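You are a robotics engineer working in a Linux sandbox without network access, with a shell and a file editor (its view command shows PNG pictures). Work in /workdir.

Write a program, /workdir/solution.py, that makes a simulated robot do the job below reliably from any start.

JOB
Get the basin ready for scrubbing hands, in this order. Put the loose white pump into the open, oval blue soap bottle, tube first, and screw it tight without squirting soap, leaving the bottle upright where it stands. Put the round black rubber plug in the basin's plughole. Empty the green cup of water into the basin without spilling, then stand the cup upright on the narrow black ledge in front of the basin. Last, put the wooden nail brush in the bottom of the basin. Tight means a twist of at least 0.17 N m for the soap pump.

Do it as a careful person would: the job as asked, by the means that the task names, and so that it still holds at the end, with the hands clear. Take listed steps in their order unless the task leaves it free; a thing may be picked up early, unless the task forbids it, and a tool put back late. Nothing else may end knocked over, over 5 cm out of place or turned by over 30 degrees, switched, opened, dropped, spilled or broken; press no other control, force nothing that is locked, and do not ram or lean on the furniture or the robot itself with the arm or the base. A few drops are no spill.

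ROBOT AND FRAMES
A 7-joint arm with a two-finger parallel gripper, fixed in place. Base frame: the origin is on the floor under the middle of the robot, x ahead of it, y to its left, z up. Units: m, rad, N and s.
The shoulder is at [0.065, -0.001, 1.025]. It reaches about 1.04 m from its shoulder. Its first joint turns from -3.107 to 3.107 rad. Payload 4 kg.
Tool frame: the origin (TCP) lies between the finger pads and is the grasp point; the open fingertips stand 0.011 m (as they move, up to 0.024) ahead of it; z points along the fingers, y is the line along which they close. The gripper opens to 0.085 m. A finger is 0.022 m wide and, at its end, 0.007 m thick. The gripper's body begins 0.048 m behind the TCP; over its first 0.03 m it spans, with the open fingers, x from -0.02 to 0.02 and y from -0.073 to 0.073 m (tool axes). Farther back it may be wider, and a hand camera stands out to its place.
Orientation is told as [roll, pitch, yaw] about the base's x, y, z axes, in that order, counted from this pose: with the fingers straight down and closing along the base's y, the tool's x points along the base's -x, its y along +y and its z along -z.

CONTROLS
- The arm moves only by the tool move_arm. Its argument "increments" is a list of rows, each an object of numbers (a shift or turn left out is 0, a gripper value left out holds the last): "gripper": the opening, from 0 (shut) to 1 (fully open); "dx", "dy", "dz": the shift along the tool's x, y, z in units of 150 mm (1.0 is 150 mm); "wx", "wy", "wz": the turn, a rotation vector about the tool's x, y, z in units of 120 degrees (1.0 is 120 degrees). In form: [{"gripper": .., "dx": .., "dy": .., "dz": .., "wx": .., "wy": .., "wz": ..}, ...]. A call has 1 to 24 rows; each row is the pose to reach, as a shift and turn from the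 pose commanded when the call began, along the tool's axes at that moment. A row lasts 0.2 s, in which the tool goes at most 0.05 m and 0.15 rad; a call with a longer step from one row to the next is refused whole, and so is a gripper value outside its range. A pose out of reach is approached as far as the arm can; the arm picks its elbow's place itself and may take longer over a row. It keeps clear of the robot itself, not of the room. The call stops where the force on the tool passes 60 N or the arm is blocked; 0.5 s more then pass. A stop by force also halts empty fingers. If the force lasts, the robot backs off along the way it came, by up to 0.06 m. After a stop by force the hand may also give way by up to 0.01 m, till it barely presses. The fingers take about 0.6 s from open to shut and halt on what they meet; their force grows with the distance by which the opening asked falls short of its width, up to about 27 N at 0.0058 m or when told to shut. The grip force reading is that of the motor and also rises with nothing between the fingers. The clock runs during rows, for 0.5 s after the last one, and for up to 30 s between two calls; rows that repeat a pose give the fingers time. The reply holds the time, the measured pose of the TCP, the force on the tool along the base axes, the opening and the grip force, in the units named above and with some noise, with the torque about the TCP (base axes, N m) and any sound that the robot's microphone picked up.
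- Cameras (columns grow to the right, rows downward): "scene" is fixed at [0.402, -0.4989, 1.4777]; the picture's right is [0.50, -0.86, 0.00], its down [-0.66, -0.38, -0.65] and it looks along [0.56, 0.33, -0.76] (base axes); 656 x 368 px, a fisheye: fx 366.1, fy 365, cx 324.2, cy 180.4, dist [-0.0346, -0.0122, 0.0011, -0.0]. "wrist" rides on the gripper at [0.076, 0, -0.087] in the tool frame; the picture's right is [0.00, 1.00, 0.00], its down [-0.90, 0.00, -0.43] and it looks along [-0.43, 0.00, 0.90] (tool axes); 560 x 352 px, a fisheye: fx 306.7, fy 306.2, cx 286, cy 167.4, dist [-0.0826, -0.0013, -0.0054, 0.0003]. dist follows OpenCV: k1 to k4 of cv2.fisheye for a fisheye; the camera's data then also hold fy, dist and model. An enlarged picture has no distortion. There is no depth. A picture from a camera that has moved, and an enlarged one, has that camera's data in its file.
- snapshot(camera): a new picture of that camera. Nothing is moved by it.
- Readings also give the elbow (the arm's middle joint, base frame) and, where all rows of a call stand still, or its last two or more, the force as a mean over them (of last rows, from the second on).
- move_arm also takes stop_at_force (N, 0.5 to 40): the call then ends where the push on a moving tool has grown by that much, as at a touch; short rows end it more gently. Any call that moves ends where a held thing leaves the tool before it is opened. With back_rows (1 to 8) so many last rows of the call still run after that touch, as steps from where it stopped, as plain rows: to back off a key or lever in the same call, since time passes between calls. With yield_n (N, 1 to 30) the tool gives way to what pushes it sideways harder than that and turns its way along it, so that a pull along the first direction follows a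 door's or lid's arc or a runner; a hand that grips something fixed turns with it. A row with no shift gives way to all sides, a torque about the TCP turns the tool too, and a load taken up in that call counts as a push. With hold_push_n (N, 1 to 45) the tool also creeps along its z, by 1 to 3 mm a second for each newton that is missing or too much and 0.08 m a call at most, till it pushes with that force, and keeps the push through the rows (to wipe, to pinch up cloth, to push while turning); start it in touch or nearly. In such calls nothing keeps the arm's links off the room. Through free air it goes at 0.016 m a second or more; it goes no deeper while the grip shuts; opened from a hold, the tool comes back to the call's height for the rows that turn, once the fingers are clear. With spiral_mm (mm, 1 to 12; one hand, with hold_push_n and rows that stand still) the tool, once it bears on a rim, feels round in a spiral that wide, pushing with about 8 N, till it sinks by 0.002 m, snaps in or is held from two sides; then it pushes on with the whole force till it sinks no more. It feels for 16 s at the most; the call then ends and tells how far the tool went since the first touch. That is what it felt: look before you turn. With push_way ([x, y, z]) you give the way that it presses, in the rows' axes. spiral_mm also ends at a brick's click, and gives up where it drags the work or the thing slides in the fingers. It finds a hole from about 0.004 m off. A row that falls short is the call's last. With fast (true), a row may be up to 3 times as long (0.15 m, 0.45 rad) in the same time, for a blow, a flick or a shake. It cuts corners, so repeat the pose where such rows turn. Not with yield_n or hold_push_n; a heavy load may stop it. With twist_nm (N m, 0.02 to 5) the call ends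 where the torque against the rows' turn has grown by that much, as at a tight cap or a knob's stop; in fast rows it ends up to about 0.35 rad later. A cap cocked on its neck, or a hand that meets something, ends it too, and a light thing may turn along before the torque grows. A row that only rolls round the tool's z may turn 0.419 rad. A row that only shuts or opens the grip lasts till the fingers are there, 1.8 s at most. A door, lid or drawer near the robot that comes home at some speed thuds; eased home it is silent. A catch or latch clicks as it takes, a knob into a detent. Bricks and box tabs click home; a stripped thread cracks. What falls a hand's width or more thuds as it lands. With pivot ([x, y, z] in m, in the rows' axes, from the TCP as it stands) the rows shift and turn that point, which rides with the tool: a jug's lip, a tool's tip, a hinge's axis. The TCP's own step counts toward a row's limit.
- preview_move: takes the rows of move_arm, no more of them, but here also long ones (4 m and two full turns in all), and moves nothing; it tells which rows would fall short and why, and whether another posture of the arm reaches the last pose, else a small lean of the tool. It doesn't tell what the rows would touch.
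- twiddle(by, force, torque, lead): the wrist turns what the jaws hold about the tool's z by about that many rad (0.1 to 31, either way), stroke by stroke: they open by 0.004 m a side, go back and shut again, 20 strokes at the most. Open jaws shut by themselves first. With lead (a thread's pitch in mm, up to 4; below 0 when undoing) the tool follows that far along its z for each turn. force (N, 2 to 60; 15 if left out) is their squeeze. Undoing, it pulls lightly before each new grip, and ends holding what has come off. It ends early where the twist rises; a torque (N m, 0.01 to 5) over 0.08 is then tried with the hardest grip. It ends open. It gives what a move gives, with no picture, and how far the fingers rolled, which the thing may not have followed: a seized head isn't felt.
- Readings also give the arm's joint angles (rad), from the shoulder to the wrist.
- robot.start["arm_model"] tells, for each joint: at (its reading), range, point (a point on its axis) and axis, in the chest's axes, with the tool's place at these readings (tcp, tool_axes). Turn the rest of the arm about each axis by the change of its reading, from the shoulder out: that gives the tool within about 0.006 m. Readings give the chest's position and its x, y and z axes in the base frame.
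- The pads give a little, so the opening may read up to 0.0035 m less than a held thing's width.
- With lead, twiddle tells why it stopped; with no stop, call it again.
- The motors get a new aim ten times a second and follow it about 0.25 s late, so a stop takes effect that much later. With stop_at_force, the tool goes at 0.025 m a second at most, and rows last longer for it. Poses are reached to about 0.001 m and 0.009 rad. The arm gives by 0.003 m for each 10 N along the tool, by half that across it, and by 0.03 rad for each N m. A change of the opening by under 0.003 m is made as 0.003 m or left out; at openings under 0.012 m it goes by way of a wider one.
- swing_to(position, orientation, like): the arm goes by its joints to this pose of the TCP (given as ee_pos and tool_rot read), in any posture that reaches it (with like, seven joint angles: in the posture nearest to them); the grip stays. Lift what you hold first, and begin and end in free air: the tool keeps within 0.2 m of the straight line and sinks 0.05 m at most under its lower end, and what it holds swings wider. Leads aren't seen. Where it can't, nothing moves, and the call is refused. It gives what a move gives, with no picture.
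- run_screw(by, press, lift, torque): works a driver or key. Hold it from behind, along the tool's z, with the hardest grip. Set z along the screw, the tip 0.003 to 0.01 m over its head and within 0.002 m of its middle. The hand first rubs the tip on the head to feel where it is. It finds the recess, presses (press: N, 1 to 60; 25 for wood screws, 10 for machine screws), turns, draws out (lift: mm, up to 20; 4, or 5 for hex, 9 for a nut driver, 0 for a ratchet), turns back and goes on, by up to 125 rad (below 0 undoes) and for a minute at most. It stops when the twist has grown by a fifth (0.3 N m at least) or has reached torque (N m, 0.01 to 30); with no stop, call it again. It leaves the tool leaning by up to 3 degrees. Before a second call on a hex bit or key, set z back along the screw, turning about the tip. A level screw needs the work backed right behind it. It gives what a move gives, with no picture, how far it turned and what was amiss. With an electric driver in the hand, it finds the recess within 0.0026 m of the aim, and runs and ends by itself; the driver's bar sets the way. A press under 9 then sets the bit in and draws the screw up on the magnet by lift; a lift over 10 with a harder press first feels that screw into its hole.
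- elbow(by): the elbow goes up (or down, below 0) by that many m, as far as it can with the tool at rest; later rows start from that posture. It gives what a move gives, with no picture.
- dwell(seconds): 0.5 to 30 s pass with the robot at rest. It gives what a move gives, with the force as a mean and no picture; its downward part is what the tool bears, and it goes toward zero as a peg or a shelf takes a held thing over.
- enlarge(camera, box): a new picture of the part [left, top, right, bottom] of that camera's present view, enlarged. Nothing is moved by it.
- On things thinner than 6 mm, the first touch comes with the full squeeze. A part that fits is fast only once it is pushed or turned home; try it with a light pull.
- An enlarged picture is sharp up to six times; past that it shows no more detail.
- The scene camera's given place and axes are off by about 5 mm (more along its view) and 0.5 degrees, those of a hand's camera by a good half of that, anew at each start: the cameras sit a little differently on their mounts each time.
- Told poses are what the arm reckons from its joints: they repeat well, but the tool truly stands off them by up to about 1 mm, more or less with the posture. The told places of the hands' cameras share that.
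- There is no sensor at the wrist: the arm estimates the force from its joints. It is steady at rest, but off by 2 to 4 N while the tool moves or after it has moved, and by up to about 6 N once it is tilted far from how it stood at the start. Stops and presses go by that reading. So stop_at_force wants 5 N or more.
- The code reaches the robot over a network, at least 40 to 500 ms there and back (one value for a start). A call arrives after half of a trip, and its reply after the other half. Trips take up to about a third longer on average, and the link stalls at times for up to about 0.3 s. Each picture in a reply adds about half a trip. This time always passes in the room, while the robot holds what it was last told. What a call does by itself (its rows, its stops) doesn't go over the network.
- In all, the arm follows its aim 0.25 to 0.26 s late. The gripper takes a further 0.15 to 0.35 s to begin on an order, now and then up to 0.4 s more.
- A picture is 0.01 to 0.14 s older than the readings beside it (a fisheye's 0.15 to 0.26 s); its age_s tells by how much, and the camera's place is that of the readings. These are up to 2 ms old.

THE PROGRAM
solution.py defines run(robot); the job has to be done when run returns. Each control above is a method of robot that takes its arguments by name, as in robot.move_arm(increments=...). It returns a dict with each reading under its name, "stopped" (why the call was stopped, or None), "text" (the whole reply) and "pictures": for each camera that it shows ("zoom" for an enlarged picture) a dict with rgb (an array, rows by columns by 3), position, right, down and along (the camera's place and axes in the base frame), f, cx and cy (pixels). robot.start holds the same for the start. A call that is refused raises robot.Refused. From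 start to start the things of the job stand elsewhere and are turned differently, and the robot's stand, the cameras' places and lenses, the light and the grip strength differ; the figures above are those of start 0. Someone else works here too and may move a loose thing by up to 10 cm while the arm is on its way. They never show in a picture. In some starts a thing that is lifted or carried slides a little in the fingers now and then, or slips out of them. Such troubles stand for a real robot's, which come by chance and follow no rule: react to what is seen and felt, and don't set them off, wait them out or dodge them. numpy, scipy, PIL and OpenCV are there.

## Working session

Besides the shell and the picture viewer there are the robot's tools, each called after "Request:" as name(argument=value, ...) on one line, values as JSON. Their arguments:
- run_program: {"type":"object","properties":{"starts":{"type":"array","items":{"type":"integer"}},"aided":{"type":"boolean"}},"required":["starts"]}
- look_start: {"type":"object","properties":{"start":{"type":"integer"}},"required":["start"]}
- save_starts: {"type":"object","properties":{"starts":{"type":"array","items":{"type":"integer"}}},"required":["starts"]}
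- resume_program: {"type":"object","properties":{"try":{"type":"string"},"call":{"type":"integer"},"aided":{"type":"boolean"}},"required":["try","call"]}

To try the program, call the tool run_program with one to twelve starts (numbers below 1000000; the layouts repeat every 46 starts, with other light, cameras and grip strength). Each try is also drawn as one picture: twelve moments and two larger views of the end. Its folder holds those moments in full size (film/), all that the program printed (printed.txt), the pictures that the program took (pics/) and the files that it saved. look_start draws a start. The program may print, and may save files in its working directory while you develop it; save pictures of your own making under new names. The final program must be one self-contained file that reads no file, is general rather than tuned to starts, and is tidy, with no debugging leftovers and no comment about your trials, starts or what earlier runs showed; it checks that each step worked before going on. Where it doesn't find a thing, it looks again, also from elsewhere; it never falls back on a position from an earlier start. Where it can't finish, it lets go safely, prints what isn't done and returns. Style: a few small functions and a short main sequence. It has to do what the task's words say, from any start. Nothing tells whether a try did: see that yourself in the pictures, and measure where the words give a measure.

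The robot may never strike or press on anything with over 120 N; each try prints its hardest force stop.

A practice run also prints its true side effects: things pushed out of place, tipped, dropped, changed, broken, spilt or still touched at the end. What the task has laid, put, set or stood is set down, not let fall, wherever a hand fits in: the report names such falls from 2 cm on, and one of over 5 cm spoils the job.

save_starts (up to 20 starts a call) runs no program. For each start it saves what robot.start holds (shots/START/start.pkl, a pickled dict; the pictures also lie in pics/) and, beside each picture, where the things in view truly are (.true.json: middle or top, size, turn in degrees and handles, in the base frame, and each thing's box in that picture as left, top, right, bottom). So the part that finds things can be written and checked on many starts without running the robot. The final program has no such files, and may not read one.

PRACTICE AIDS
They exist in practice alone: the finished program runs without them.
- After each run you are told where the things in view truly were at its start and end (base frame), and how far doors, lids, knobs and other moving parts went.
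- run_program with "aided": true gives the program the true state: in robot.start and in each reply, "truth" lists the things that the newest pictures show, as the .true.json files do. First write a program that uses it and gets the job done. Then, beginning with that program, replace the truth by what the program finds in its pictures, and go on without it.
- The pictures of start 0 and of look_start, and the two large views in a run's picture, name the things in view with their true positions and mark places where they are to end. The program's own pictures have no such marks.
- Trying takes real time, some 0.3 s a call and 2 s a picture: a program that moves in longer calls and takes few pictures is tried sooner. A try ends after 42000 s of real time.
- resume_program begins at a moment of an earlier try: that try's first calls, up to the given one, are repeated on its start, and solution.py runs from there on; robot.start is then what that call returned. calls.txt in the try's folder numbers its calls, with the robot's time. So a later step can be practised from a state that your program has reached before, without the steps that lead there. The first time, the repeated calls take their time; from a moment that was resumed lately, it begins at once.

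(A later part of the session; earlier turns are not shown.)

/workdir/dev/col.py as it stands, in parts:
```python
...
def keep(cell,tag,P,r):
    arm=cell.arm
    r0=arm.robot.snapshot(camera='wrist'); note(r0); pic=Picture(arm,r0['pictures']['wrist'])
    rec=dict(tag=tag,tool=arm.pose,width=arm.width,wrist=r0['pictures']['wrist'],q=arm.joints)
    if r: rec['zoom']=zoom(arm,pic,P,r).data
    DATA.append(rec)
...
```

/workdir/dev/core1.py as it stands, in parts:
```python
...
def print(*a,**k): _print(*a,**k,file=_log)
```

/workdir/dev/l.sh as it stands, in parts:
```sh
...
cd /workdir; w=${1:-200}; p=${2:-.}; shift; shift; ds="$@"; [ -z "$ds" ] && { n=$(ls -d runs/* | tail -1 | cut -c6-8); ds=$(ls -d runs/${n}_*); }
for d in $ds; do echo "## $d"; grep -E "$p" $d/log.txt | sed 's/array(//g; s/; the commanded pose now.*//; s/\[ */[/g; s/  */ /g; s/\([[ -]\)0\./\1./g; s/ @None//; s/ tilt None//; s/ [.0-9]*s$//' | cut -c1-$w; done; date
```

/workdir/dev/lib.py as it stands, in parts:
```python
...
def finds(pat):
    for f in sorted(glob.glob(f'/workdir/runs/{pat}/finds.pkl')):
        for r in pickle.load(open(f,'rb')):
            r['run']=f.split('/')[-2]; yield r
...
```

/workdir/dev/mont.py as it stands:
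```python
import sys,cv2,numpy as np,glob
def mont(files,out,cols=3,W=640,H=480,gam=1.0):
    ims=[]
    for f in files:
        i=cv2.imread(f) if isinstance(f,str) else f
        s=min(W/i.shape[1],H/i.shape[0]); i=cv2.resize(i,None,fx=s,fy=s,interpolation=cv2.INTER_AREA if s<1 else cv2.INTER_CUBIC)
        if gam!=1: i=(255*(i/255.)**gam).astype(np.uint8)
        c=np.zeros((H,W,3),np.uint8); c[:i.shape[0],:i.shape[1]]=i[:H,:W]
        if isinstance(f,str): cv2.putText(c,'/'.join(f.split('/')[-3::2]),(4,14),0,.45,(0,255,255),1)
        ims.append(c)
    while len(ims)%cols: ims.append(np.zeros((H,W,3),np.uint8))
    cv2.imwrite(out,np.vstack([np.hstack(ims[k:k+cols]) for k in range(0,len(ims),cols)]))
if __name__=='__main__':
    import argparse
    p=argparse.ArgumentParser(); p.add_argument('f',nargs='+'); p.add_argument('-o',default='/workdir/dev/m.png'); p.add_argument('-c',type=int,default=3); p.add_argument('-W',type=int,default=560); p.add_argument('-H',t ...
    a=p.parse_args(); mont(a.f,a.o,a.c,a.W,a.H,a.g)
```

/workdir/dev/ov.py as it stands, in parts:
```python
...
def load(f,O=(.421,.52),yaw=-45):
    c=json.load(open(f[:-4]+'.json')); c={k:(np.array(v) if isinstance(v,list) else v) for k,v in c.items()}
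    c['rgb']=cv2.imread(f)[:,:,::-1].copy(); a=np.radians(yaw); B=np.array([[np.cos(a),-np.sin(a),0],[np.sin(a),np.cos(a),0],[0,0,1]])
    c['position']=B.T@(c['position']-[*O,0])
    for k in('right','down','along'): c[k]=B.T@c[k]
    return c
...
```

Request:
run_program(starts=[200,201,212,213,217,218], aided=true)

```text
start 200: the program ran to its end; ended at 787 s after 450 calls; force stops 0; side effects: nail brush tipped; nail brush was dropped, not set down; nail brush was let fall 9 cm into its place; picture: runs/037_start200/film.png
truly, at the start (base frame, m): blue soap bottle middle [0.36, 0.37, 0.805], turned -51.0 degrees; rubber basin plug middle [0.464, 0.245, 0.763], turned 143.0 degrees; plughole top [0.525, 0.55, 0.772], turned -45.0 degrees; plastic cup middle [0.581, -0.065, 0.794], turned 120.0 degrees; white basin middle [0.527, 0.556, 0.808], turned -45.0 degrees; basin ledge top [0.355, 0.383, 0.744], turned -45.0 degrees; nail brush middle [0.269, 0.51, 0.761], turned -78.0 degrees; basin top [0.527, 0.556, 0.78], turned -45.0 degrees
truly, at the end (base frame, m): blue soap bottle middle [0.352, 0.377, 0.805], turned -59.0 degrees; rubber basin plug middle [0.525, 0.55, 0.791], turned 101.0 degrees; plughole top [0.525, 0.55, 0.772], turned -45.0 degrees; plastic cup middle [0.498, 0.243, 0.794], turned 160.0 degrees; white basin middle [0.527, 0.556, 0.808], turned -45.0 degrees; basin ledge top [0.355, 0.383, 0.744], turned -45.0 degrees; nail brush middle [0.2, 0.457, 0.762], turned -148.0 degrees; basin top [0.527, 0.556, 0.78], turned -45.0 degrees; soap pump head middle [0.351, 0.385, 0.895], slid to -0.0 (shut 0.0, open 0.011); soap pump middle [0.352, 0.377, 0.813], turned -178.0 degrees; tap knob middle [0.603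, 0.626, 1.034], turned to 0.0 degrees (shut 0.0, open 90.0)
truly, parts that move: tap knob turns from 0 (shut) to 90 (open) degrees: 0 at the start, 0 to 0 on the way, 0 at the end; soap pump head slides from 0 (shut) to 11 (open) mm: -0 at the start, -0 to 0.6 on the way, -0 at the end; spare pump head slides from 0 (shut) to 11 (open) mm: -0 at the start, -0 to -0 on the way, -0 at the end
put_brush: what was gripped is not lifted
put_brush: the brush is nowhere to be seen
put_brush: the brush is nowhere to be seen
put_brush: the brush is nowhere to be seen
Not done: put the brush in the basin

start 201: the program ran to its end; ended at 526 s after 302 calls; force stops 0; side effects: none; picture: runs/037_start201/film.png
truly, at the start (base frame, m): blue soap bottle middle [0.289, 0.299, 0.805], turned -51.0 degrees; rubber basin plug middle [0.446, 0.206, 0.763], turned 83.0 degrees; plughole top [0.455, 0.479, 0.772], turned -45.0 degrees; plastic cup middle [0.49, 0.053, 0.794], turned 69.0 degrees; white basin middle [0.457, 0.485, 0.808], turned -45.0 degrees; basin ledge top [0.284, 0.313, 0.744], turned -45.0 degrees; nail brush middle [0.199, 0.418, 0.761], turned -66.0 degrees; basin top [0.457, 0.485, 0.78], turned -45.0 degrees; spare pump head middle [0.723, -0.127, 0.895], slid to -0.0 (shut 0.0, open 0.011); spare pump middle [0.728, -0.12, 0.813], turned -37.0 degrees; clear spare bottle middle [0.728, -0.12, 0.805], turned -37.0 degrees
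truly, at the end (base frame, m): blue soap bottle middle [0.282, 0.292, 0.805], turned -56.0 degrees; rubber basin plug middle [0.455, 0.479, 0.791], turned 90.0 degrees; plughole top [0.455, 0.479, 0.772], turned -45.0 degrees; plastic cup middle [0.425, 0.172, 0.794], turned 99.0 degrees; white basin middle [0.457, 0.485, 0.808], turned -45.0 degrees; nail brush middle [0.484, 0.433, 0.798], turned -180.0 degrees; basin top [0.457, 0.485, 0.78], turned -45.0 degrees; soap pump head middle [0.275, 0.287, 0.895], slid to -0.0 (shut 0.0, open 0.011); soap pump middle [0.282, 0.292, 0.813], turned -55.0 degrees; tap knob middle [0.532, 0.555, 1.034], turned to 0.0 degrees (shut 0.0, open 90.0)
truly, parts that move: spare pump head slides from 0 (shut) to 11 (open) mm: -0 at the start, -0 to -0 on the way, -0 at the end; soap pump head slides from 0 (shut) to 11 (open) mm: -0 at the start, -0 to 0.6 on the way, -0 at the end; tap knob turns from 0 (shut) to 90 (open) degrees: 0 at the start, 0 to 0 on the way, 0 at the end

start 212: the program ran to its end; ended at 571 s after 274 calls; force stops 0; side effects: none; picture: runs/037_start212/film.png
truly, at the start (base frame, m): blue soap bottle middle [0.254, 0.335, 0.805], turned -51.0 degrees; rubber basin plug middle [0.366, 0.197, 0.763], turned -16.0 degrees; plughole top [0.419, 0.514, 0.772], turned -45.0 degrees; plastic cup middle [0.561, 0.126, 0.794], turned 15.0 degrees; white basin middle [0.421, 0.521, 0.808], turned -45.0 degrees; basin ledge top [0.249, 0.348, 0.744], turned -45.0 degrees; nail brush middle [0.17, 0.432, 0.761], turned 107.0 degrees; basin top [0.421, 0.521, 0.78], turned -45.0 degrees; soap pump head middle [0.328, 0.243, 0.755], slid to -0.0 (shut 0.0, open 0.011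); soap pump middle [0.299, 0.32, 0.758], turned 26.0 degrees; tap knob middle [0.497, 0.591, 1.034], turned to 0.0 degrees (shut 0.0, open 90.0)
truly, at the end (base frame, m): blue soap bottle middle [0.259, 0.343, 0.805], turned -53.0 degrees; rubber basin plug middle [0.419, 0.514, 0.791], turned -80.0 degrees; plughole top [0.419, 0.514, 0.772], turned -45.0 degrees; plastic cup middle [0.389, 0.205, 0.794], turned 74.0 degrees; white basin middle [0.421, 0.521, 0.808], turned -45.0 degrees; nail brush middle [0.359, 0.527, 0.798], turned -90.0 degrees; basin top [0.421, 0.521, 0.78], turned -45.0 degrees; soap pump head middle [0.256, 0.335, 0.895], slid to -0.0 (shut 0.0, open 0.011); soap pump middle [0.259, 0.343, 0.813], turned -22.0 degrees; tap knob middle [0.497, 0.591, 1.034], turned to 0.0 degrees (shut 0.0, open 90.0)
truly, parts that move: soap pump head slides from 0 (shut) to 11 (open) mm: -0 at the start, -0 to 0.7 on the way, -0 at the end; tap knob turns from 0 (shut) to 90 (open) degrees: 0 at the start, 0 to 0 on the way, 0 at the end; spare pump head slides from 0 (shut) to 11 (open) mm: -0 at the start, -0 to -0 on the way, -0 at the end

start 213: the program ran to its end; ended at 590 s after 314 calls; force stops 0; side effects: none; picture: runs/037_start213/film.png
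truly, at the start (base frame, m): blue soap bottle middle [0.325, 0.405, 0.805], turned -51.0 degrees; rubber basin plug middle [0.499, 0.288, 0.763], turned 141.0 degrees; plughole top [0.49, 0.585, 0.772], turned -45.0 degrees; plastic cup middle [0.736, 0.144, 0.794], turned -141.0 degrees; white basin middle [0.492, 0.591, 0.808], turned -45.0 degrees; nail brush middle [0.195, 0.591, 0.761], turned 51.0 degrees; basin top [0.492, 0.591, 0.78], turned -45.0 degrees; soap pump head middle [0.399, 0.314, 0.755], slid to -0.0 (shut 0.0, open 0.011); soap pump middle [0.37, 0.391, 0.758], turned 26.0 degrees
truly, at the end (base frame, m): blue soap bottle middle [0.327, 0.404, 0.805], turned -55.0 degrees; rubber basin plug middle [0.49, 0.585, 0.791], turned 101.0 degrees; plughole top [0.49, 0.585, 0.772], turned -45.0 degrees; plastic cup middle [0.462, 0.273, 0.794], turned -77.0 degrees; white basin middle [0.492, 0.591, 0.808], turned -45.0 degrees; nail brush middle [0.534, 0.546, 0.798], turned 59.0 degrees; basin top [0.492, 0.591, 0.78], turned -45.0 degrees; soap pump head middle [0.326, 0.412, 0.895], slid to -0.0 (shut 0.0, open 0.011); soap pump middle [0.327, 0.404, 0.813], turned -174.0 degrees; tap knob middle [0.568, 0.661, 1.034], turned to 0.0 degrees (shut 0.0, open 90.0)
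truly, parts that move: soap pump head slides from 0 (shut) to 11 (open) mm: -0 at the start, -0 to 0.7 on the way, -0 at the end; tap knob turns from 0 (shut) to 90 (open) degrees: 0 at the start, 0 to 0 on the way, 0 at the end; spare pump head slides from 0 (shut) to 11 (open) mm: -0 at the start, -0 to -0 on the way, -0 at the end; lotion pump head slides from 0 (shut) to 11 (open) mm: -0 at the start, -0 to -0 on the way, -0 at the end
put_brush: what was gripped is not lifted

start 217: the program ran to its end; ended at 677 s after 365 calls; force stops 0; side effects: none; picture: runs/037_start217/film.png
truly, at the start (base frame, m): blue soap bottle middle [0.218, 0.37, 0.805], turned -51.0 degrees; rubber basin plug middle [0.385, 0.207, 0.763], turned -138.0 degrees; plughole top [0.384, 0.55, 0.772], turned -45.0 degrees; plastic cup middle [0.436, 0.05, 0.794], turned 91.0 degrees; white basin middle [0.386, 0.556, 0.808], turned -45.0 degrees; basin ledge top [0.213, 0.383, 0.744], turned -45.0 degrees; nail brush middle [0.085, 0.495, 0.761], turned -176.0 degrees; basin top [0.386, 0.556, 0.78], turned -45.0 degrees; soap pump middle [0.264, 0.356, 0.758], turned 26.0 degrees; soap pump head middle [0.293, 0.278, 0.755], slid to -0.0 (shut 0.0, open 0.011); tap knob middle [0.461, 0.626, 1.034], turned to 0.0 degrees (shut 0.0, open 90.0)
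truly, at the end (base frame, m): blue soap bottle middle [0.216, 0.364, 0.805], turned -55.0 degrees; rubber basin plug middle [0.384, 0.55, 0.791], turned 0.0 degrees; plughole top [0.384, 0.55, 0.772], turned -45.0 degrees; plastic cup middle [0.436, 0.05, 0.794], turned 91.0 degrees; white basin middle [0.386, 0.556, 0.808], turned -45.0 degrees; basin ledge top [0.213, 0.383, 0.744], turned -45.0 degrees; nail brush middle [0.085, 0.495, 0.761], turned -176.0 degrees; basin top [0.386, 0.556, 0.78], turned -45.0 degrees; tap knob middle [0.461, 0.626, 1.034], turned to 0.0 degrees (shut 0.0, open 90.0); soap pump head middle [0.21, 0.358, 0.895], slid to -0.0 (shut 0.0, open 0.011); soap pump middle [0.216, 0.364, 0.813], turned -44.0 degrees
truly, parts that move: soap pump head slides from 0 (shut) to 11 (open) mm: -0 at the start, -0 to 0.6 on the way, -0 at the end; tap knob turns from 0 (shut) to 90 (open) degrees: 0 at the start, 0 to 0 on the way, 0 at the end; spare pump head slides from 0 (shut) to 11 (open) mm: -0 at the start, -0 to -0 on the way, -0 at the end
put_plug: the plug does not sit straight in the plughole
put_plug: the plug does not sit straight in the plughole
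put_plug: the plug does not sit straight in the plughole
put_plug: the plug does not sit straight in the plughole
Not done: plug the basin; empty the cup and stand it on the ledge; put the brush in the basin

start 218: the program ran to its end; ended at 610 s after 361 calls; force stops 0; side effects: none; picture: runs/037_start218/film.png
truly, at the start (base frame, m): blue soap bottle middle [0.254, 0.405, 0.805], turned -51.0 degrees; rubber basin plug middle [0.442, 0.267, 0.763], turned 111.0 degrees; plughole top [0.419, 0.585, 0.772], turned -45.0 degrees; plastic cup middle [0.636, 0.072, 0.794], turned 141.0 degrees; white basin middle [0.421, 0.591, 0.808], turned -45.0 degrees; nail brush middle [0.124, 0.586, 0.761], turned 177.0 degrees; basin top [0.421, 0.591, 0.78], turned -45.0 degrees
truly, at the end (base frame, m): blue soap bottle middle [0.25, 0.403, 0.805], turned -49.0 degrees; rubber basin plug middle [0.419, 0.585, 0.791], turned 101.0 degrees; plughole top [0.419, 0.585, 0.772], turned -45.0 degrees; plastic cup middle [0.636, 0.072, 0.794], turned 141.0 degrees; white basin middle [0.421, 0.591, 0.808], turned -45.0 degrees; nail brush middle [0.124, 0.586, 0.761], turned 177.0 degrees; basin top [0.421, 0.591, 0.78], turned -45.0 degrees; tap knob middle [0.497, 0.661, 1.034], turned to 0.0 degrees (shut 0.0, open 90.0); soap pump head middle [0.247, 0.395, 0.895], slid to -0.0 (shut 0.0, open 0.011); soap pump middle [0.25, 0.403, 0.813], turned -18.0 degrees
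truly, parts that move: tap knob turns from 0 (shut) to 90 (open) degrees: 0 at the start, 0 to 0 on the way, 0 at the end; soap pump head slides from 0 (shut) to 11 (open) mm: -0 at the start, -0 to 0.6 on the way, -0 at the end; spare pump head slides from 0 (shut) to 11 (open) mm: -0 at the start, -0 to -0 on the way, -0 at the end
put_plug: the plug does not sit straight in the plughole
put_plug: the plug does not sit straight in the plughole
put_plug: the plug does not sit straight in the plughole
put_plug: the plug does not sit straight in the plughole
Not done: plug the basin; empty the cup and stand it on the ledge; put the brush in the basin
```

```bash
cd /workdir && for s in 217 218; do awk '/===== put_plug/,0' runs/037_start$s/log.txt | grep -E '^  f|^  H|^!!|feel_for|set_down|=====' | sed 's/array(//g; s/; the commanded pose now.*//; s/\[ */[/g; s/  */ /g; s/\([[ -]\)0\./\1./g; s/ @None//; s/ [.0-9]*s$//' | cut -c1-170 | head -36; echo; done
```

```text
===== put_plug [-1.5862 1.0053 3.9981]
 f survey plug 1.20 [.2447 -.2462] 0 off 114.2 err [-1.4 .1] 0 z .763 tilt 0
 f survey cup .71 [.392 -.3223] 0 off 242.4 err [-1.2 -1.1] 0 z .794 tilt 0
 f survey brush .74 [-.1728 -.2559] 48 off 327.3 err [-3.1 -1.1] -1 z .761 tilt 0
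 f look_at<locate<take<put_pl plug 1.32 [.2467 -.2469] 0 off 2.1 err [.5 -.6] 0 z .763 tilt 0
 f locate<take<put_plug ring .35 [.2467 -.2469] -90 off .0 err [.5 -.6] 3 z .763 tilt 0
 f still_there<take<put_plug plug .90 [.2457 -.2469] -90 off 1.0 err [-.4 -.6] 0 z .763 tilt 0
 f still_there<take<put_plug plug 1.00 [.2457 -.2469] -90 off 1.0 err [-.4 -.6] 0 z .763 tilt 0
 f still_there<take<put_plug plug 1.09 [.2457 -.2469] -90 off 1.0 err [-.4 -.6] 0 z .763 tilt 0
 H plug in tool [.6 -.5 -. ] world [-.5 .6 . ] tilt 0 expected 0 @ None None
 H plug in tool [.7 -.1 -.5] world [-.5 -.6 .5] tilt 0 expected 0 @ None None
m feel_for<put_plug 391.0 [.0039 -.0067 .8229] q [1. 1. -. 1. . 1.2 2.1] F [-2. -1. -1.] w .004 38.7 
m feel_for<put_plug 393.5 [.0032 -.0055 .8145] q [1. 1. -. 1. . 1.1 2.1] F [-3. 3. -.] w .004 38.1 ["stopped in row 9: the force on the tool changed by as much as was ask
m press<set_down<put_plug 396.0 [.0032 -.0053 .8143] q [1. 1. -.1 1. . 1.1 2.1] F [-1. -. 11.] w .004 38.4 
m press<set_down<put_plug 397.5 [.0032 -.0053 .8143] q [1. 1. -.1 1. . 1.1 2.1] F [-3. 4. 1.] w .004 38.2 
 f look_at<put_plug plughole .33 [.002 -.0015] 0 off 4.8 err [-.9 3. ] 0 z .772 tilt None
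 f put_plug ring .79 [.0036 -.0062] 42 off 5.0 err [.7 -1.7] -3 z .791 tilt 0
!! the plug does not sit straight in the plughole put_plug
 f survey plug .64 [.4091 -.2327] 0 off 270.4 err [406.2 -228.2] 0 z .791 tilt 0
 f survey cup .73 [.392 -.3223] 0 off 242.4 err [-1.2 -1.1] 0 z .794 tilt 0
 f survey brush .74 [-.1728 -.2559] 48 off 327.3 err [-3.1 -1.1] -1 z .761 tilt 0
 f survey plug .61 [.3607 -.426 ] 0 off 240.6 err [357.9 -421.5] 0 z .791 tilt 0
 f survey plug .56 [-.1912 -.2752] 0 off 343.0 err [-194.1 -270.7] 0 z .791 tilt 0
 f survey plug .62 [.3907 -.3129] 0 off 240.7 err [387.8 -308.4] 0 z .791 tilt 0
 f survey plug .81 [.0019 -.0048] 0 off 5.2 err [-.9 -.4] 0 z .791 tilt 0
 f look_at<locate<take<put_pl plug 1.22 [.0037 -.0064] 0 off .5 err [.8 -1.9] 0 z .791 tilt 0
 f locate<take<put_plug ring .69 [.0037 -.0064] 42 off .0 err [.8 -1.9] -3 z .791 tilt 0
 f still_there<take<put_plug plug .92 [.0043 -.0071] 42 off 1.0 err [1.4 -2.7] 0 z .791 tilt 0
 f still_there<take<put_plug plug .93 [.0043 -.0071] 42 off 1.0 err [1.4 -2.7] 0 z .791 tilt 0
 f still_there<take<put_plug plug 1.03 [.0043 -.0071] 42 off 1.0 err [1.4 -2.7] 0 z .791 tilt 0
 H plug in tool [.2 .9 -1. ] world [-.8 .5 1. ] tilt 0 expected 0 @ None None
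 H plug in tool [.1 1.2 -1.2] world [-.9 .8 1.2] tilt 1 expected 0 @ None None
m feel_for<put_plug 479.9 [.0029 -.006 .8235] q [1. 1. -.1 1. .1 1.1 2.1] F [-3. 1. -1.] w .004 38.2 
m feel_for<put_plug 482.4 [.0026 -.0053 .8147] q [1. 1. -.1 1. .1 1.1 2.1] F [-2. -2. .] w .004 38.5 ["stopped in row 9: the force on the tool changed by as much as was a
m press<set_down<put_plug 484.9 [.0027 -.0054 .8147] q [1. 1. -.1 1. .1 1.1 2.1] F [-2. -6. 12.] w .004 38.3 
m press<set_down<put_plug 486.4 [.0027 -.0054 .8147] q [1. 1. -.1 1. .1 1.1 2.1] F [-4. -1. 2.] w .004 38.0 

===== put_plug [-1.0485 .0614 4.6651]
 f survey plug 1.24 [.2438 -.2153] 0 off 133.3 err [-1. -1.3] 0 z .763 tilt 0
 f survey cup .73 [.52 -.2144] 0 off 382.1 err [.2 .3] 0 z .794 tilt 0
 f survey brush .75 [-.2069 -.2118] 42 off 370.1 err [-1.2 1.5] 0 z .761 tilt 0
 f look_at<locate<take<put_pl plug 1.29 [.2452 -.2148] 0 off 1.5 err [.5 -.8] 0 z .763 tilt 0
 f locate<take<put_plug ring .39 [.2452 -.2148] -30 off .0 err [.5 -.8] -6 z .763 tilt 0
 f still_there<take<put_plug plug 1.36 [.2447 -.2156] -30 off 1.0 err [-. -1.7] 0 z .763 tilt 0
 f still_there<take<put_plug plug 1.28 [.2444 -.2143] -30 off 1.0 err [-.4 -.3] 0 z .763 tilt 0
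 f still_there<take<put_plug plug 1.20 [.2439 -.2151] -30 off 1.4 err [-.9 -1.2] 0 z .763 tilt 0
 H plug in tool [1.1 -.2 .2] world [-1.2 .1 . ] tilt 0 expected 0 @ None None
 H plug in tool [.8 . .9] world [-.8 .5 -.7] tilt 0 expected 0 @ None None
m feel_for<put_plug 357.7 [.0066 -.0079 .8245] q [1. 1. . 1. -.2 1. 1. ] F [2. -1. .] w .004 35.6 
m feel_for<put_plug 360.0 [.0077 -.0076 .8158] q [1. 1. . 1. -.2 1. 1. ] F [1. 1. 1.] w .004 35.7 ["stopped in row 9: the force on the tool changed by as much as was aske
m press<set_down<put_plug 362.4 [.0077 -.0078 .8158] q [1. 1. . 1. -.2 1. 1. ] F [2. -3. 12.] w .004 35.2 
m press<set_down<put_plug 363.8 [.0077 -.0078 .8158] q [1. 1. . 1. -.2 1. 1. ] F [1. 3. 2.] w .004 35.0 
 f look_at<put_plug plughole .31 [.001 -.0012] 0 off 5.5 err [-2.6 4.2] 0 z .772 tilt None
 f put_plug ring .87 [.0034 -.0055] -36 off 5.0 err [-.2 -.2] -1 z .791 tilt 0
!! the plug does not sit straight in the plughole put_plug
 f survey plug .71 [.41 -.2346] 0 off 270.7 err [406.4 -229.2] 0 z .791 tilt 0
 f survey cup .71 [.5185 -.2144] 0 off 380.7 err [-1.4 .3] 0 z .794 tilt 0
 f survey brush .75 [-.2069 -.2118] 42 off 370.1 err [-1.2 1.5] 0 z .761 tilt 0
 f survey plug .66 [.3598 -.4212] 0 off 237.4 err [356.1 -415.8] 0 z .791 tilt 0
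 f survey plug .58 [-.2309 -.2317] 0 off 388.8 err [-234.5 -226.3] 0 z .791 tilt 0
 f survey plug .71 [.3936 -.3583] 0 off 248.3 err [390. -353.] 0 z .791 tilt 0
 f survey plug .61 [.0058 -.0039] 0 off 7.0 err [2.2 1.5] 0 z .791 tilt 0
 f look_at<locate<take<put_pl plug 1.18 [.0036 -.0065] 0 off .5 err [. -1.1] 0 z .791 tilt 0
 f locate<take<put_plug ring .77 [.0036 -.0065] -36 off .0 err [. -1.1] -1 z .791 tilt 0
 f still_there<take<put_plug plug .78 [.0015 -.0061] -36 off 2.2 err [-2.1 -.8] 0 z .791 tilt 0
 f still_there<take<put_plug plug .75 [.0034 -.0051] -36 off 1.4 err [-.2 .2] 0 z .791 tilt 0
 f still_there<take<put_plug plug .64 [.0034 -.0051] -36 off 1.4 err [-.2 .2] 0 z .791 tilt 0
 H plug in tool [.7 .9 .1] world [-. 1.1 . ] tilt 0 expected 0 @ None None
 H plug in tool [.9 .9 -.2] world [-.3 1.2 .4] tilt 0 expected 0 @ None None
m feel_for<put_plug 434.4 [.0076 -.0066 .8241] q [.9 1. -.1 1. -.1 1. .9] F [-. 1. 2.] w .004 35.6 
m feel_for<put_plug 436.8 [.0073 -.0071 .8157] q [.9 1. -.1 1. -.1 1. .9] F [2. 1. .] w .004 35.1 ["stopped in row 9: the force on the tool changed by as much as was aske
m press<set_down<put_plug 439.1 [.0073 -.0071 .8157] q [.9 1. -.1 1. -.1 1. .9] F [3. -6. 11.] w .004 35.3 
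m press<set_down<put_plug 440.5 [.0073 -.0069 .8158] q [.9 1. -.1 1. -.1 1. .9] F [1. -2. 1.] w .004 35.1 
```

```bash
cd /workdir && for s in 200 213; do awk '/===== put_brush/,0' runs/037_start$s/log.txt | sed 's/array(//g; s/; the commanded pose now.*//; s/\[ */[/g; s/  */ /g; s/\([[ -]\)0\./\1./g; s/ @None//; s/ [.0-9]*s$//' | cut -c1-220 | head -42; echo; done
```

```text
===== put_brush [.8748 3.094 -2.3396]
m swing<travel<go_over<surve 550.1 [.1702 -.2717 1.0834] q [.5 .2 . 1.6 -.1 1.1 .3] F [-1. 1. .] w .0851 .0 
m grip<go_over<survey 551.8 [.1703 -.2717 1.0832] q [.5 .2 . 1.6 -.1 1.1 .3] F [-1. 1. .] w .0 21.1 
 f survey brush .86 [-.1547 -.2158] -30 off 319.0 err [-4.8 .7] 3 z .761 tilt 0
m swing<travel<go_over<look_ 555.5 [-.1334 -.2383 .9703] q [1.1 .3 .1 1.8 -.4 .7 .8] F [-1. 1. 1.] w .0 21.2 
m reach<travel<go_over<look_ 556.9 [-.1318 -.2371 .8765] q [1. .5 -. 1.9 -.6 .4 1. ] F [-3. 1. 2.] w .0 21.4 
m grip<go_over<look_at<locat 558.5 [-.1319 -.237 .8765] q [1. .5 -.1 1.9 -.6 .4 1. ] F [-2. 1. .] w .0848 .0 
 f look_at<locate<take<put_br brush .83 [-.1504 -.2171] -33 off 4.6 err [-.5 -.7] -0 z .761 tilt 0
m reach<travel<take<put_brus 561.2 [-.1318 -.2374 .9702] q [1.1 .3 .1 1.8 -.4 .6 .9] F [-3. 2. -1.] w .0848 .1 
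m swing<travel<take<put_brus 571.9 [-.1212 -.2419 .9702] q [1.1 .4 . 1.6 -.2 .9 -2.6] F [-2. -. 1.] w .0848 .1 
m reach<travel<take<put_brus 572.9 [-.1208 -.2422 .8958] q [1.1 .5 . 1.8 -.2 .7 -2.5] F [-1. 1. 2.] w .0848 .0 
m grip<take<put_brush 574.2 [-.1206 -.2424 .8956] q [1.1 .5 . 1.8 -.2 .7 -2.5] F [-1. 1. 2.] w .0521 .1 
 f still_there<take<put_brush brush .88 [-.1507 -.2157] -33 off 1.4 err [-.8 .7] -0 z .761 tilt 0
m take<put_brush 577.5 [-.1209 -.242 .8351] q [1.1 .6 -. 1.8 -.2 .5 -2.5] F [-2. 1. 2.] w .0521 .0 
 f still_there<take<put_brush brush .82 [-.1523 -.2146] -33 off 3.2 err [-2.4 1.8] -0 z .761 tilt 0
m take<put_brush 579.6 [-.1265 -.2369 .8058] q [1.1 .7 -. 1.8 -.2 .4 -2.5] F [-1. 1. 3.] w .0521 .0 
 f still_there<take<put_brush brush .75 [-.1526 -.2133] -33 off 4.5 err [-2.7 3.2] -0 z .761 tilt 0
m take<put_brush 581.7 [-.1313 -.2298 .7781] q [1.1 .7 -. 1.8 -.3 .4 -2.5] F [-1. . 2.] w .0521 .2 
m grip<take<put_brush 583.4 [-.1309 -.23 .778 ] q [1.1 .7 -. 1.8 -.3 .4 -2.5] F [-1. . 2.] w .0361 25.8 
 H brush in tool [-2.4 -5.7 .6] world [2.6 5.6 -. ] tilt 0 expected 0 @ None None
m lift<put_brush 585.9 [-.1212 -.2422 .9277] q [1.1 .4 . 1.7 -.2 .7 -2.6] F [-1. 2. .] w .0 20.3 ['stopped in row 9: the held thing left the tool; the commanded pose is now the measured one']
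!! what was gripped is not lifted lift<put_brush
m press<free_hand 587.1 [-.1211 -.242 .9265] q [1.1 .5 . 1.7 -.2 .7 -2.6] F [-2. 1. .] w .0 21.5 
m grip<free_hand 588.0 [-.1211 -.2419 .9266] q [1.1 .5 . 1.7 -.2 .7 -2.6] F [-2. 1. 1.] w .0 21.3 
m grip<let_go<free_hand 589.4 [-.1211 -.2418 .9266] q [1.1 .5 . 1.7 -.2 .7 -2.6] F [-2. 1. 1.] w .0445 .1 
m let_go<free_hand 591.1 [-.1164 -.2478 1.0296] q [1.1 .3 . 1.6 -.2 1. -2.6] F [-1. . -.] w .0445 .1 
m reach<travel<go_over<surve 595.6 [.1704 -.272 1.0827] q [.3 .2 -.2 1.6 -. 1.1 .3] F [-4. 1. 1.] w .0445 .0 
m grip<go_over<survey 597.0 [.1703 -.272 1.0827] q [.3 .2 -.2 1.6 -. 1.1 .3] F [-4. 2. 1.] w .0 21.0 
 f survey brush .60 [-.1648 -.3 ] 78 off 314.9 err [-3.5 2.7] 1 z .762 tilt 90
m swing<travel<go_over<look_ 602.7 [-.1352 -.3082 .9705] q [1.1 .3 .1 1.9 -.6 .9 1.5] F [-2. 2. 2.] w .0 20.5 
m reach<travel<go_over<look_ 604.1 [-.1341 -.3078 .8757] q [1. .5 . 2. -.8 .6 1.8] F [-3. . 2.] w .0 21.5 
m grip<go_over<look_at<locat 606.1 [-.1341 -.3079 .876 ] q [1. .5 . 2. -.8 .6 1.8] F [-3. . 2.] w .0848 .0 
 f look_at<locate<take<put_br brush .41 [-.162 -.3037] 77 off 4.7 err [-.8 -1. ] 0 z .762 tilt 90
m reach<travel<go_over<surve 608.5 [-.1339 -.3085 .9704] q [1. .3 .1 1.9 -.6 .9 1.5] F [-2. 2. -1.] w .0848 .1 
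m swing<travel<go_over<surve 612.9 [.1695 -.272 1.0835] q [.5 .2 .1 1.6 -.1 1.1 .3] F [-1. -. 1.] w .0848 .2 
m grip<go_over<survey<locate 614.5 [.1697 -.272 1.0836] q [.5 .2 .1 1.6 -.1 1.1 .3] F [-2. . 1.] w .0 20.6 
 f survey<locate<take<put_bru brush .62 [-.1628 -.3 ] 78 off 312.9 err [-1.5 2.7] 1 z .762 tilt 90
m swing<travel<go_over<look_ 620.1 [-.1329 -.3082 .9707] q [1.1 .3 .1 1.9 -.6 .9 1.5] F [-2. -. .] w .0 21.0 
m reach<travel<go_over<look_ 621.5 [-.1327 -.3087 .8757] q [1. .5 . 2. -.8 .6 1.8] F [-2. 1. 3.] w .0 20.7 
m grip<go_over<look_at<locat 623.1 [-.1325 -.3081 .8759] q [1. .5 . 2. -.8 .6 1.8] F [-2. 1. 3.] w .0848 .0 
 f look_at<locate<take<put_br brush .42 [-.1622 -.3036] 77 off 3.7 err [-.9 -.9] 0 z .762 tilt 90
m reach<travel<go_over<surve 625.5 [-.1323 -.3083 .97 ] q [1. .3 .1 1.9 -.6 .9 1.5] F [-2. 1. -.] w .0848 .0 

===== put_brush [1.7923 .4959 1.9966]
m reach<travel<go_over<surve 476.9 [.1705 -.2712 1.0833] q [.7 .2 .2 1.6 -.1 1.1 .2] F [1. -2. 2.] w .0852 .1 
m grip<go_over<survey 478.8 [.1707 -.2713 1.0837] q [.7 .2 .2 1.6 -.1 1.1 .2] F [1. -2. 2.] w .0 19.8 
 f survey brush .75 [-.2129 -.2118] -84 off 376.0 err [-.9 -.7] 0 z .761 tilt 0
m reach<travel<go_over<look_ 483.0 [-.1925 -.235 .8766] q [1.2 .6 -.2 1.8 -.1 .4 .4] F [2. -2. 3.] w .0 20.0 
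m grip<go_over<look_at<locat 484.5 [-.1912 -.2348 .8767] q [1.1 .6 -.2 1.8 -.1 .4 .4] F [1. -. 2.] w .0852 .1 
 f look_at<locate<take<put_br brush .78 [-.2115 -.2111] -84 off 1.5 err [.5 -. ] 0 z .761 tilt 0
m reach<travel<take<put_brus 487.5 [-.0794 -.2357 1.039 ] q [.8 .3 -.3 1.7 -.2 .8 .6] F [1. -. -.] w .0852 .1 
m swing<travel<take<put_brus 494.7 [-.0802 -.2284 1.0395] q [1. .3 -.1 1.5 -.1 1. 2.8] F [2. -2. 2.] w .0852 .1 
m reach<travel<take<put_brus 496.4 [-.1951 -.2277 .8966] q [1.2 .6 -.1 1.6 -. .6 2.7] F [1. -3. 2.] w .0852 .0 
m grip<take<put_brush 497.8 [-.1951 -.2285 .8969] q [1.2 .6 -.1 1.6 -. .6 2.7] F [1. -2. -.] w .0525 .1 
 f still_there<take<put_brush brush .91 [-.2116 -.2101] -84 off 1.0 err [.4 1. ] 0 z .761 tilt 0
m take<put_brush 501.1 [-.1948 -.2282 .8361] q [1.2 .7 -.1 1.7 -. .5 2.7] F [1. -1. 1.] w .0525 .0 
 f still_there<take<put_brush brush .82 [-.2118 -.2081] -84 off 3.0 err [.1 3. ] 0 z .761 tilt 0
m take<put_brush 503.3 [-.2026 -.2206 .808 ] q [1.2 .8 -.1 1.7 . .4 2.7] F [-. -2. 3.] w .0525 .1 
 f still_there<take<put_brush brush .76 [-.211 -.206] -84 off 5.1 err [.9 5.1] 0 z .761 tilt 0
m take<put_brush 505.5 [-.208 -.2144 .7795] q [1.2 .8 -.1 1.6 . .4 2.7] F [1. -2. 3.] w .0525 .1 
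m grip<take<put_brush 507.3 [-.208 -.2144 .7798] q [1.2 .8 -.1 1.7 . .4 2.7] F [1. -1. -.] w .0375 25.1 
 H brush in tool [-.7 -.3 .1] world [.2 .7 . ] tilt 0 expected 0 @ None None
m lift<put_brush 509.0 [-.1951 -.2284 .8476] q [1.2 .7 -.1 1.7 -. .5 2.7] F [1. 1. .] w .0111 2.3 ['stopped in row 4: the held thing left the tool; the commanded pose is now the measured one']
!! what was gripped is not lifted lift<put_brush
m press<free_hand 510.3 [-.1948 -.2283 .8466] q [1.2 .7 -.1 1.7 -. .5 2.7] F [. . 1.] w .0 20.3 
m grip<free_hand 511.2 [-.1948 -.2283 .8466] q [1.2 .7 -.1 1.7 -. .5 2.7] F [. . 1.] w .0 20.3 
m grip<let_go<free_hand 512.6 [-.1949 -.2284 .8467] q [1.2 .7 -.1 1.7 -. .5 2.7] F [. . 1.] w .0447 .0 
m let_go<free_hand 514.5 [-.1878 -.2359 .9753] q [1.2 .5 -.2 1.5 -. .8 2.7] F [-. -1. -2.] w .0447 .0 
m reach<travel<go_over<surve 515.9 [-.0808 -.2364 .9751] q [.9 .4 -.2 1.7 -.1 .8 2.9] F [. -3. 1.] w .0447 .0 
m swing<travel<go_over<surve 524.5 [.1703 -.2714 1.0826] q [.7 .2 . 1.6 -.1 1.1 .2] F [-1. -1. 1.] w .0447 .1 
m grip<go_over<survey 526.5 [.1703 -.2716 1.0831] q [.7 .2 . 1.6 -.1 1.1 .2] F [1. -2. -1.] w .0 13.3 
 f survey brush .73 [-.2149 -.2118] 84 off 377.9 err [.6 . ] -1 z .761 tilt 0
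m swing<travel<go_over<look_ 530.4 [-.0799 -.2342 .9698] q [.9 .4 -.1 1.8 -.3 .6 .8] F [1. -2. 1.] w .0 13.0 
m reach<travel<go_over<look_ 531.9 [-.1935 -.2333 .877 ] q [1.2 .6 -. 1.8 -.3 .4 .6] F [2. -1. 1.] w .0 12.8 
m grip<go_over<look_at<locat 533.6 [-.1929 -.2335 .8771] q [1.2 .6 -. 1.8 -.3 .4 .6] F [. -. 1.] w .0849 .0 
 f look_at<locate<take<put_br brush .77 [-.2151 -.2117] 86 off .2 err [.4 . ] 0 z .761 tilt 0
m reach<travel<take<put_brus 536.7 [-.0801 -.2333 1.04 ] q [1. .3 -.1 1.7 -.3 .8 .7] F [1. -2. 1.] w .0849 .0 
m swing<travel<take<put_brus 547.3 [-.0799 -.2426 1.0401] q [.9 .4 .1 1.6 -.8 1.1 -2.7] F [. -2. 2.] w .0849 .0 
m reach<travel<take<put_brus 549.0 [-.1735 -.2437 .8895] q [1. .6 -. 1.8 -1. .7 -2.5] F [1. -2. 2.] w .0849 .1 
m grip<take<put_brush 550.3 [-.1734 -.2441 .8892] q [1. .6 -. 1.8 -1. .7 -2.5] F [1. -1. 2.] w .0519 .0 
 f still_there<take<put_brush brush .74 [-.216 -.2097] 86 off 2.2 err [-.5 2.1] 0 z .761 tilt 0
m take<put_brush 553.6 [-.1751 -.2428 .8305] q [1. .7 -.1 1.8 -1.2 .6 -2.3] F [. -2. 3.] w .0519 .1 
 f still_there<take<put_brush brush .66 [-.2169 -.2086] 86 off 3.6 err [-1.4 3.2] 0 z .761 tilt 0
m take<put_brush 555.9 [-.1915 -.2381 .806 ] q [1. .8 -.1 1.8 -1.2 .5 -2.2] F [3. -1. 3.] w .0519 .1 
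 f still_there<take<put_brush brush .57 [-.2177 -.2055] 86 off 6.7 err [-2.2 6.3] 0 z .761 tilt 0
```

```bash
cd /workdir && cat > dev/t40.py <<'E'
import pickle,sys,numpy as np,cv2
ims=[]
for d in sys.argv[2:]:
    for r in pickle.load(open(d+'/keep.pkl','rb')):
        if r['name']==sys.argv[1]:
            ims.append(r['wrist']['rgb']); print(d,r['width'],np.linalg.inv(r['hold']).round(3)[:3].tolist())
while len(ims)%3: ims.append(ims[0]*0)
im=np.vstack([np.hstack(ims[i:i+3]) for i in range(0,len(ims),3)])
cv2.imwrite('/workdir/dev/v.png',im[...,::-1])
E
python3 dev/t40.py brush runs/037_start200 runs/037_start213 runs/037_start212; ls runs/037_start200/pics | tail -30 | head -12; grep -c . runs/037_start200/calls.txt; grep -l "left the tool" runs/*/log.txt; grep -h "left the tool" runs/*/log.txt | cut -c1-200
```

```text
runs/037_start200 0.0361 [[0.933, -0.256, -0.252, 0.023], [-0.249, -0.967, 0.06, -0.0], [-0.259, 0.007, -0.966, 0.034]]
runs/037_start213 0.0375 [[0.966, 0.0, -0.26, 0.004], [-0.055, -0.977, -0.206, 0.003], [-0.254, 0.213, -0.943, 0.036]]
runs/037_start213 0.0396 [[-0.97, -0.22, 0.107, -0.021], [-0.114, 0.794, 0.597, -0.007], [-0.216, 0.566, -0.795, 0.04]]
runs/037_start213 0.0396 [[-0.97, -0.22, 0.107, -0.021], [-0.114, 0.794, 0.597, -0.007], [-0.216, 0.566, -0.795, 0.04]]
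runs/037_start212 0.0359 [[0.967, -0.255, 0.008, 0.02], [-0.255, -0.967, 0.004, 0.0], [0.007, -0.006, -1.0, 0.035]]
runs/037_start212 0.0359 [[0.967, -0.255, 0.008, 0.02], [-0.255, -0.967, 0.004, 0.0], [0.007, -0.006, -1.0, 0.035]]
440_zoom.json
440_zoom.png
444_wrist.json
444_wrist.png
448_zoom.json
448_zoom.png
453_wrist.json
453_wrist.png
456_wrist.json
456_wrist.png
461_zoom.json
461_zoom.png
450
runs/034_start200/log.txt
runs/034_start201/log.txt
runs/037_start200/log.txt
runs/037_start213/log.txt
m put_brush 481.4 [-0.1559 -0.2606  0.8934] q [ 1.5  0.5 -0.   2.1  1.3  0.5  2.3] F [-3.  3.  1.] w 0.0008 2.6 ['stopped in row 4: the held thing left the tool; the commanded pose is now the measured
m swing<travel<go_over<surve 534.2 [ 0.3266 -0.2839  1.0804] q [-0.1  0.3 -0.   1.4 -0.3  1.4  1.7] F [ 2. -0. -1.] w 0.0 24.8 ['heard: thud', 'stopped: the held thing left the tool; the commanded pos
m lift<put_brush 585.9 [-0.1212 -0.2422  0.9277] q [ 1.1  0.4  0.   1.7 -0.2  0.7 -2.6] F [-1.  2.  0.] w 0.0 20.3 ['stopped in row 9: the held thing left the tool; the commanded pose is now the measu
m lift<put_brush 509.0 [-0.1951 -0.2284  0.8476] q [ 1.2  0.7 -0.1  1.7 -0.   0.5  2.7] F [1. 1. 0.] w 0.0111 2.3 ['stopped in row 4: the held thing left the tool; the commanded pose is now the measur
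```

View /workdir/dev/v.png

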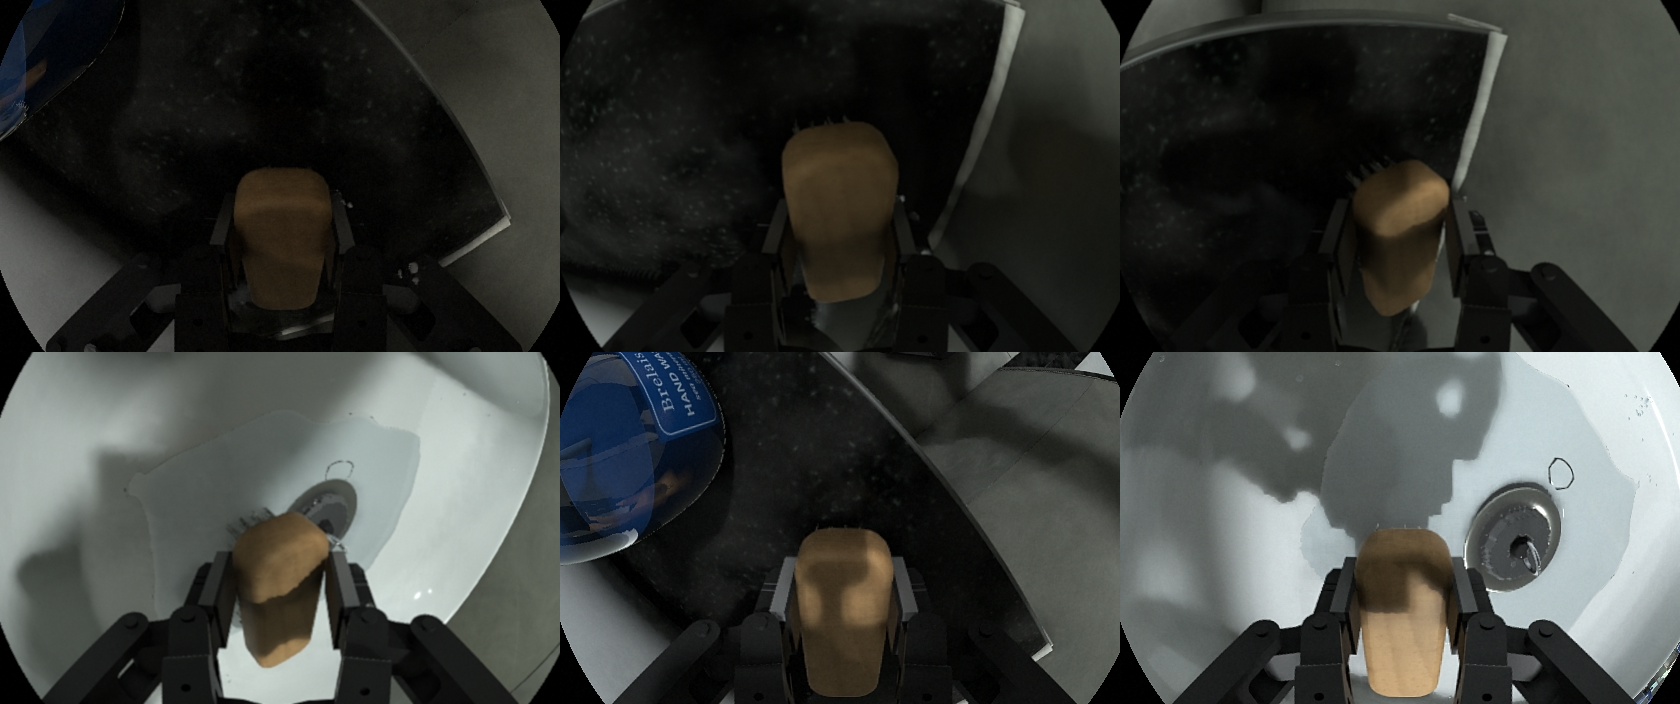

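```bash
cd /workdir && cat dev/t33.py; cat dev/lib.py | head -40; python3 - <<'E'
import pickle,numpy as np,cv2
ims=[]
for d,key,n in(('200','put_br',2),('217','put_plug',2),('218','put_plug',2)):
    F=[f for f in pickle.load(open(f'runs/037_start{d}/finds.pkl','rb')) if f['where'].startswith('look_at') and ((key=='put_br' and f['finds'][0]['name']=='brush') or (f['where']=='look_at<put_plug'))]
    for f in F[:n]:
        im=cv2.imdecode(f['data']['rgb'],1); ims.append(cv2.resize(im,(440,440)))
cv2.imwrite('dev/v.png',np.vstack([np.hstack(ims[:3]),np.hstack(ims[3:])])[...,::-1])
E
```

```text
from lib import *
for f in sorted(glob.glob('/workdir/runs/03[04]*/keep.pkl')):
    K=[k for k in pickle.load(open(f,'rb')) if k['name']=='plug']
    if len(K)<2: continue
    k=K[1]; L=open(f.replace('keep.pkl','log.txt')).read().split('\n')
    B=k['base']; plug=place(B@shift(*k['true']['plug']['centre'])); hole=place(B@shift(*k['true']['plughole']['top']))
    exp=place(k['tool']@k['hold'])
    out=[]
    for l in L:
        if l.startswith('m press<set_down<put_plug'):
            v=re.findall(r'\[([^\]]*)\]',l); p=np.array(v[0].split(),float); out.append('%s F[%s]'%(((p-place(k['tool']))*1000+[0,0,14]).round(1),v[2]))
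    tilt=[l.split('tilt')[1].split()[0] for l in L if 'look_at<locate<put_plug' in l][0]
    d=(plug-hole)*1000
    print(f.split('/')[-2],'off',d[:2].round(1),'z %.1f'%(d[2]-19-14),'tool-y %.1f'%(d[:2]@k['tool'][:2,1]),'holeerr',((place(k['things']['plughole'])-hole)*1000).round(1),'tilt',tilt,*out)
import json,glob,re,pickle,sys,cv2,numpy as np,types
src=''.join(open(f'/workdir/dev/{p}.py').read() for p in('p1_arm','p2_plan','p3_cam','p4_task'))
exec(compile(src,'sol','exec'))
from mont import mont
np.set_printoptions(precision=4,suppress=True,linewidth=200)
def loadpic(f):
    d=json.load(open(f[:-4]+'.json')); d['rgb']=cv2.imread(f)[:,:,::-1].copy(); return d
def mkpic(d,base,mount,width=.085):
    cam=base@frame(d['right'],d['down'],d['along'],d['position'])
    arm=types.SimpleNamespace(base=base,mount=mount,width=width,pose=cam@np.linalg.inv(CAMERA))
    return Picture(arm,d)
def show(rgb): return np.ascontiguousarray(np.clip(rgb,0,255).astype(np.uint8)[:,:,::-1])
def finds(pat):
    for f in sorted(glob.glob(f'/workdir/runs/{pat}/finds.pkl')):
        for r in pickle.load(open(f,'rb')):
            r['run']=f.split('/')[-2]; yield r
def pic(r):
    p=Picture.__new__(Picture); p.data=dict(r['data'],rgb=cv2.imdecode(r['data']['rgb'],1)); p.rgb=p.data['rgb'].astype(np.float32); p.pose=r['pose']; p.free=cv2.imdecode(r['free'],0).astype(np.float32); return p
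```

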